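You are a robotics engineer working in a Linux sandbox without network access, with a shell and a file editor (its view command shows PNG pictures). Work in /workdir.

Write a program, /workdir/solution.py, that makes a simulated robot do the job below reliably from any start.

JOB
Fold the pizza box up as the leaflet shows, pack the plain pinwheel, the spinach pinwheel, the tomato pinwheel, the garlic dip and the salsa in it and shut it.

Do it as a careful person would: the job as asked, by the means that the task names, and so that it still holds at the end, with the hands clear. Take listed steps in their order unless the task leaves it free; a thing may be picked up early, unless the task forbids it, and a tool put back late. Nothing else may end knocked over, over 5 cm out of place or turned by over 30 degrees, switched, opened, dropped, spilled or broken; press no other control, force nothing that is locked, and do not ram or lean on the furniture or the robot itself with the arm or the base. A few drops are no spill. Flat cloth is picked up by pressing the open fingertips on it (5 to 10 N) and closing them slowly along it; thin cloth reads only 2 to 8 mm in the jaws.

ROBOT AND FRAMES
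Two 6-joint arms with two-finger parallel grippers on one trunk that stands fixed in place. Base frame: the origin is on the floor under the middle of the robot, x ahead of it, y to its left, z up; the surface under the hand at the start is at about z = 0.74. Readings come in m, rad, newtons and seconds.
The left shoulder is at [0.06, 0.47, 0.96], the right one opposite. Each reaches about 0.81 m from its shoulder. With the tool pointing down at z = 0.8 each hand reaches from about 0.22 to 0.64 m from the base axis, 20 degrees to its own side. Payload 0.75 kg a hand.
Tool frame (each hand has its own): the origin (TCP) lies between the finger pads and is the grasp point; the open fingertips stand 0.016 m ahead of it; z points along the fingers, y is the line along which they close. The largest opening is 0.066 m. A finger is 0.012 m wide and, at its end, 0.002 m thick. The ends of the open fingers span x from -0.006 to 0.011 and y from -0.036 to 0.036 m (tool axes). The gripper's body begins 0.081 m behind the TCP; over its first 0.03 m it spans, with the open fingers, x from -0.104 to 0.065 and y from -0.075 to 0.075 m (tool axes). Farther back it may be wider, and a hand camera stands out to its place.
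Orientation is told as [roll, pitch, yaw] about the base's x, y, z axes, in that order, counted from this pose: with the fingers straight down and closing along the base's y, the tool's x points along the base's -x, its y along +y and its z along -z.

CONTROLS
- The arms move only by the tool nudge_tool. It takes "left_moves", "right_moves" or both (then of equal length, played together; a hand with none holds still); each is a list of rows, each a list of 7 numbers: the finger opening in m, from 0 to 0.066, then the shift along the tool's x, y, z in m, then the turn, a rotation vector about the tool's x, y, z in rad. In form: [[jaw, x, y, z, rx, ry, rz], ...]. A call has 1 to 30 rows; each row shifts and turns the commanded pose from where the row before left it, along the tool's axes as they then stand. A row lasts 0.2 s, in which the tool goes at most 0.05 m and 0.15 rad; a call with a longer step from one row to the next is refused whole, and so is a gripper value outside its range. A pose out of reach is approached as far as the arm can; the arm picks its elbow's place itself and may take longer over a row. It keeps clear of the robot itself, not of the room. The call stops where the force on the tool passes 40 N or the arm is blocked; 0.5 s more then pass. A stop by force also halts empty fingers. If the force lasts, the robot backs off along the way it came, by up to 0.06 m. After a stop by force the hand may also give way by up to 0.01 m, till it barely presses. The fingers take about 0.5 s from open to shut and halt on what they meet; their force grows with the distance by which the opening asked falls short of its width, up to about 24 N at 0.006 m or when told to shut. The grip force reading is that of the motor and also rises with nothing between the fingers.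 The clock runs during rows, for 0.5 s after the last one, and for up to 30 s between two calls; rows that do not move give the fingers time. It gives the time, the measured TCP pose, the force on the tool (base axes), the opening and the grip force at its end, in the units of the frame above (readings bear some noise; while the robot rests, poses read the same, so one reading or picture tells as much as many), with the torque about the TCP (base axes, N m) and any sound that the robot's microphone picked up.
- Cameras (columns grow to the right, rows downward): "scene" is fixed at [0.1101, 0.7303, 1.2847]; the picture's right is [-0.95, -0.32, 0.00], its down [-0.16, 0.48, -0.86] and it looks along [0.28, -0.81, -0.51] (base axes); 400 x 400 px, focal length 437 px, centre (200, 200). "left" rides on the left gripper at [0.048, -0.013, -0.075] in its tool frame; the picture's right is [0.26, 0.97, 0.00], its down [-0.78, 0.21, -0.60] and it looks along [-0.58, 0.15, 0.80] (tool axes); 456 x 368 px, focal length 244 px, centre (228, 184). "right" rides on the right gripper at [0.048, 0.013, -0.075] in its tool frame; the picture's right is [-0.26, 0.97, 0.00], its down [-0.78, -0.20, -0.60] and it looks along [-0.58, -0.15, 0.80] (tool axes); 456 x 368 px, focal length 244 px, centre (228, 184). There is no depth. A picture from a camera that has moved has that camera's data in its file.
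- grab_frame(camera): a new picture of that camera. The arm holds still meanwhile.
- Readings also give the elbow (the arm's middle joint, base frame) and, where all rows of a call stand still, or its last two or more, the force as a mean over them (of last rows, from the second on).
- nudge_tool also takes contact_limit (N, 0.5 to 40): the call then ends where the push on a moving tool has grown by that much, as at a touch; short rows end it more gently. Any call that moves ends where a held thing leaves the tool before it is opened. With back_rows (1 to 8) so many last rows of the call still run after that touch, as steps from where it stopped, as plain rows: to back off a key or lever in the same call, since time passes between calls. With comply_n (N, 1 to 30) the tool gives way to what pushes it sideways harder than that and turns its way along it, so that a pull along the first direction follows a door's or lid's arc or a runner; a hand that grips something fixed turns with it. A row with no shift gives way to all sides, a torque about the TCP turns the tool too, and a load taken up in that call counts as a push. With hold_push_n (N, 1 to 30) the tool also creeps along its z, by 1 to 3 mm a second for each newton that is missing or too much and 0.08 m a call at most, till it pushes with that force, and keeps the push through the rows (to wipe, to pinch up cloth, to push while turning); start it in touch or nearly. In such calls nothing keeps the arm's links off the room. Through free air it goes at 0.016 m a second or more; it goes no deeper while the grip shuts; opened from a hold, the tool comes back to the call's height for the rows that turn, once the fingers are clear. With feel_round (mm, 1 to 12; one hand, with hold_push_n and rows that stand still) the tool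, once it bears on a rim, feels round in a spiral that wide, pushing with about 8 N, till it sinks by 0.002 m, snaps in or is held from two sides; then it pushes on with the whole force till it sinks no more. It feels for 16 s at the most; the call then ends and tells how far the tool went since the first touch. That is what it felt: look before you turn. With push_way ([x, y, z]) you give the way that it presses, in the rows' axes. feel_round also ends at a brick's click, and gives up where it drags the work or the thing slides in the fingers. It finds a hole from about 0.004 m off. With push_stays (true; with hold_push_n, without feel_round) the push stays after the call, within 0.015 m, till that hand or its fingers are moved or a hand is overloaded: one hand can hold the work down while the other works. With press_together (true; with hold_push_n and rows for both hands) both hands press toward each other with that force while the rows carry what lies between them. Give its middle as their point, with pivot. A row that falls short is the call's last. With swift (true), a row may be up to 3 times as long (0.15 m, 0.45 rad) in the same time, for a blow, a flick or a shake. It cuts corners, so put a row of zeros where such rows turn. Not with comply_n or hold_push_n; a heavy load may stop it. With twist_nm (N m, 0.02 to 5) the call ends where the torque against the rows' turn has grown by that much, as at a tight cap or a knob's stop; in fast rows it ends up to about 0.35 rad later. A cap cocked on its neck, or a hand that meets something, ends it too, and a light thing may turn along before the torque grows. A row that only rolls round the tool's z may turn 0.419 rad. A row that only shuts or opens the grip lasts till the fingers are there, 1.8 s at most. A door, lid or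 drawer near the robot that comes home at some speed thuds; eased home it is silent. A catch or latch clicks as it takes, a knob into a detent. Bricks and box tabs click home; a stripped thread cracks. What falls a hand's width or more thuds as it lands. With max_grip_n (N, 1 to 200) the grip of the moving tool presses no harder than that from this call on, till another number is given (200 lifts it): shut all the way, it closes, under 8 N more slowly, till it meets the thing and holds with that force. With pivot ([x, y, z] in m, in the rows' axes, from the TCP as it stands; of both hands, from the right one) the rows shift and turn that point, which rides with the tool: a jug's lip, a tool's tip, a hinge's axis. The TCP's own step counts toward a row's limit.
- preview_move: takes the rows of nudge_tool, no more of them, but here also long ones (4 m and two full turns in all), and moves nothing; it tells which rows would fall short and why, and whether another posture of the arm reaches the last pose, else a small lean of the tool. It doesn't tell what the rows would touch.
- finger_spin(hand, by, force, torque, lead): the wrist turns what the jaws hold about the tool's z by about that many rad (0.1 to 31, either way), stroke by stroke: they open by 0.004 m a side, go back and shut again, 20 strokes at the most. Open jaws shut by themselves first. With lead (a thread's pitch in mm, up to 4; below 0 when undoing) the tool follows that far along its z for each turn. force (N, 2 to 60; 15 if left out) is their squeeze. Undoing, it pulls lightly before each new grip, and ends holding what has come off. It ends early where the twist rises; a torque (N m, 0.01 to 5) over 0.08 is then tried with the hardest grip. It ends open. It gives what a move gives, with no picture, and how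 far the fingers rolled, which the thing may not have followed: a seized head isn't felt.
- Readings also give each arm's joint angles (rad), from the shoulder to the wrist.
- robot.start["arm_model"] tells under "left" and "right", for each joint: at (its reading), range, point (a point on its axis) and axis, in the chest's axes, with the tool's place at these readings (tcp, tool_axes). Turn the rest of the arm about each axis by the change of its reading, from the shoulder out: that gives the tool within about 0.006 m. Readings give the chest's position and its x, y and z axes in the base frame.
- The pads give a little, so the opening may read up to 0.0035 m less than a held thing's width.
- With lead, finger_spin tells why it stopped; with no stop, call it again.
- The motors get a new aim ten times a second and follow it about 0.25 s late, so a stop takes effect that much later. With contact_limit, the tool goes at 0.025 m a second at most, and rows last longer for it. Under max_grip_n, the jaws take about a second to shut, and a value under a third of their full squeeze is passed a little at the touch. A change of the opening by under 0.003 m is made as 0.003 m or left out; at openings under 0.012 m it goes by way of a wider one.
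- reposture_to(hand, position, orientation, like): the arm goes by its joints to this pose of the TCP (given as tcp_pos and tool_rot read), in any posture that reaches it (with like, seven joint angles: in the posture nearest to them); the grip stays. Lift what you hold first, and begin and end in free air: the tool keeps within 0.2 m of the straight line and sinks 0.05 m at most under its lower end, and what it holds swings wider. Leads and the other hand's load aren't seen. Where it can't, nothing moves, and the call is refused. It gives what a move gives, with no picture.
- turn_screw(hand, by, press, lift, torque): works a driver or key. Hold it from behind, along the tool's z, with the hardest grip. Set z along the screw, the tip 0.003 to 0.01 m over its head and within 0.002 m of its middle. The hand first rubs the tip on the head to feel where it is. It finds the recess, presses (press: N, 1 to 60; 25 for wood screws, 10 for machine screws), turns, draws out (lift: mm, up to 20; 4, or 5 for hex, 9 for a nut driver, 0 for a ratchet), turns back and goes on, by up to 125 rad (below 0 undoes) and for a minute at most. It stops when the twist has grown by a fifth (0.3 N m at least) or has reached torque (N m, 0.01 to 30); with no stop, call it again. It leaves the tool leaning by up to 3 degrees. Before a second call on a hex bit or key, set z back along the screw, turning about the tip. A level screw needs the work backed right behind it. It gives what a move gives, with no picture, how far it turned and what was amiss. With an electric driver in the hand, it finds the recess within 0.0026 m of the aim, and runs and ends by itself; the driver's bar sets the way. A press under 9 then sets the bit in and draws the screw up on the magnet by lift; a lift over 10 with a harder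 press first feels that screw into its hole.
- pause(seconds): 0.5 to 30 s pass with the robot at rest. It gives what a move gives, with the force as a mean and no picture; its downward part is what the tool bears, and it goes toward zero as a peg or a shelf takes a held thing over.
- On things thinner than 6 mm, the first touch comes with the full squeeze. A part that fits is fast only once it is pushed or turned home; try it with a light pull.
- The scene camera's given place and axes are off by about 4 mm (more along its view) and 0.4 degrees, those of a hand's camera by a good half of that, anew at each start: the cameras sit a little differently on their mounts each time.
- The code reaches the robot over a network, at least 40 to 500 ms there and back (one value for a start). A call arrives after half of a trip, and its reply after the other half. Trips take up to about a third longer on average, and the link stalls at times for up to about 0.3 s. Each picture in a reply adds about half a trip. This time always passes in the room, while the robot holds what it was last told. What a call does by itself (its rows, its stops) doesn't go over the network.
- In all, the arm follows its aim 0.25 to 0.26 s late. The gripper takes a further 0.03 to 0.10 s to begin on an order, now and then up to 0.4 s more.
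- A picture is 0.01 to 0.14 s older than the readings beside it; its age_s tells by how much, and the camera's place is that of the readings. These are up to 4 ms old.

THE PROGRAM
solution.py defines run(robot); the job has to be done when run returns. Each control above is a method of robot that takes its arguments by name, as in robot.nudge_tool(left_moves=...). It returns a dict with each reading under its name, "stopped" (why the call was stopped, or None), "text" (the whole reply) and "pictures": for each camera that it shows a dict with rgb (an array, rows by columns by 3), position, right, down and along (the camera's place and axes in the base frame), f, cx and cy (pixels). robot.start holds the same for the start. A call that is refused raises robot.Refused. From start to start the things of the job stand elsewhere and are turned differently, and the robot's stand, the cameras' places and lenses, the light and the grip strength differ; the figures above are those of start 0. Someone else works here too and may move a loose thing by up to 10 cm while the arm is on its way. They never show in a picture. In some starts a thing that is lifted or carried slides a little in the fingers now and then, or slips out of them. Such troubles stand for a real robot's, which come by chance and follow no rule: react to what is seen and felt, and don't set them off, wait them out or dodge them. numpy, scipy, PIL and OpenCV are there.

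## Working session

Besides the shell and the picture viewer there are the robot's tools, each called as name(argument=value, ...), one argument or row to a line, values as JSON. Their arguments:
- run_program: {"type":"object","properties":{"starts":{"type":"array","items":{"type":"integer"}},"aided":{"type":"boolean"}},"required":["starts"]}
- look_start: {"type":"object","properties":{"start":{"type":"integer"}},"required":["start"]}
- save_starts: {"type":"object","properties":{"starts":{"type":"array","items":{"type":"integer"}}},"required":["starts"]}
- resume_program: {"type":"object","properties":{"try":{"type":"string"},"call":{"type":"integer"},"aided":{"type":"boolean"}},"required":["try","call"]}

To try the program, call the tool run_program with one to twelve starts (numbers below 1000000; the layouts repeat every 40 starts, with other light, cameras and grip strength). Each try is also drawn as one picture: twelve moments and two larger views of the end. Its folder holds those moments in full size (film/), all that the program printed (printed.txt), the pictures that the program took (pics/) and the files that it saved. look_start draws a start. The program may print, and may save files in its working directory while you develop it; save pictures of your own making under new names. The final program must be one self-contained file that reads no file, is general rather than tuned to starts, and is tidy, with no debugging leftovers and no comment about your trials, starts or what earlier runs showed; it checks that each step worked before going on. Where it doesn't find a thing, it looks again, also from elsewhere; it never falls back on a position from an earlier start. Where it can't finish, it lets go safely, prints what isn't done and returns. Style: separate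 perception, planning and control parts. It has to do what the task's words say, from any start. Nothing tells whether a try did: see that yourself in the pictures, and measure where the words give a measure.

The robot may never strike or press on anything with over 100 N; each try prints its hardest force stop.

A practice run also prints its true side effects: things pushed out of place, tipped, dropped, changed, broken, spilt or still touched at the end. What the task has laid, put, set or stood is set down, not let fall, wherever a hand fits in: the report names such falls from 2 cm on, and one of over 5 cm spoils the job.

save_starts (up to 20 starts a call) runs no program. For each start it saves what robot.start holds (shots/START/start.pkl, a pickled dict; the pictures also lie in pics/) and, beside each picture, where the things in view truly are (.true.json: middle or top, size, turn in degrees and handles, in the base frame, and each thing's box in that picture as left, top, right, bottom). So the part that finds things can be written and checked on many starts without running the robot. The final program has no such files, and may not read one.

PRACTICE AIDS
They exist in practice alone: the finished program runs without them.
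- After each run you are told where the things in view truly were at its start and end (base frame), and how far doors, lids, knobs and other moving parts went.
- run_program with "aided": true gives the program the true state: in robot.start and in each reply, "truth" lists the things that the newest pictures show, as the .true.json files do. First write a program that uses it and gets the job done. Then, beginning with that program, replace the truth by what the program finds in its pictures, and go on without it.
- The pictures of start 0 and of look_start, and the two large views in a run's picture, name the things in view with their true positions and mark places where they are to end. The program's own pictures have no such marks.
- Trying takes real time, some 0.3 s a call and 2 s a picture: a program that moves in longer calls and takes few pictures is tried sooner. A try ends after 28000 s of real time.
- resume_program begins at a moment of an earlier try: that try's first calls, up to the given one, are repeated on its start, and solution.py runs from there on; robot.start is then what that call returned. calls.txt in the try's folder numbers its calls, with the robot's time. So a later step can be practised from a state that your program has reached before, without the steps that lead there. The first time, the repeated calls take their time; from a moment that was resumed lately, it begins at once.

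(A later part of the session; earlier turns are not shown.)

View /workdir/tmp/m101.png

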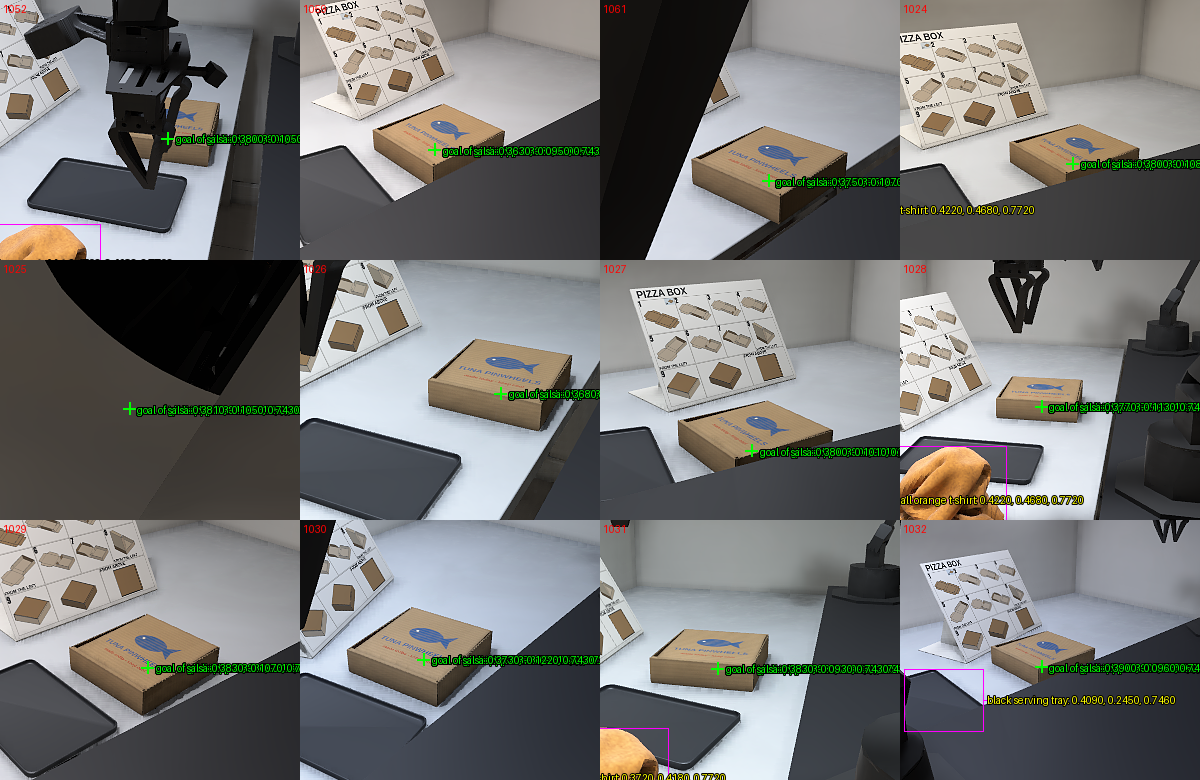

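View /workdir/tmp/v101.png

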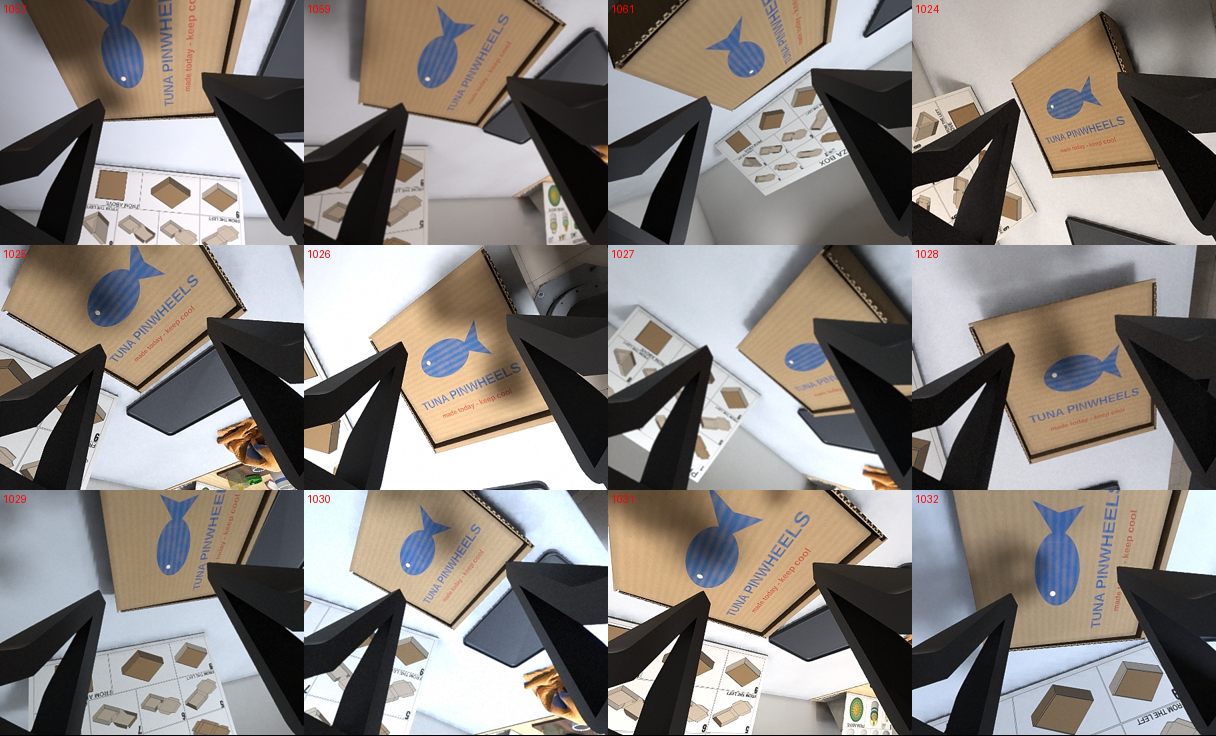

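```bash
cd /workdir && cmp solution.py tmp/final_v17.py && echo same && python3 -m py_compile solution.py && wc -l solution.py && grep -nE "open\(|truth|pickle|np\.load|imwrite|\.save\(" solution.py; ls -t | head; ls -dt */* | head -20
```

```text
same
2583 solution.py
__pycache__
tmp
runs
solution.py
dev
src
shots
pics
start0
__pycache__/solution.cpython-313.pyc
tmp/v101.png
tmp/m101.png
runs/101_start1052
runs/101_start1059
runs/101_start1029
runs/101_start1025
runs/101_start1026
runs/101_start1024
runs/101_start1030
runs/101_start1032
runs/101_start1061
runs/101_start1027
runs/101_start1028
runs/101_start1031
tmp/src_v17
tmp/final_v17.py
runs/100_start1021
tmp/b2.py
src/c_plan2.py
```

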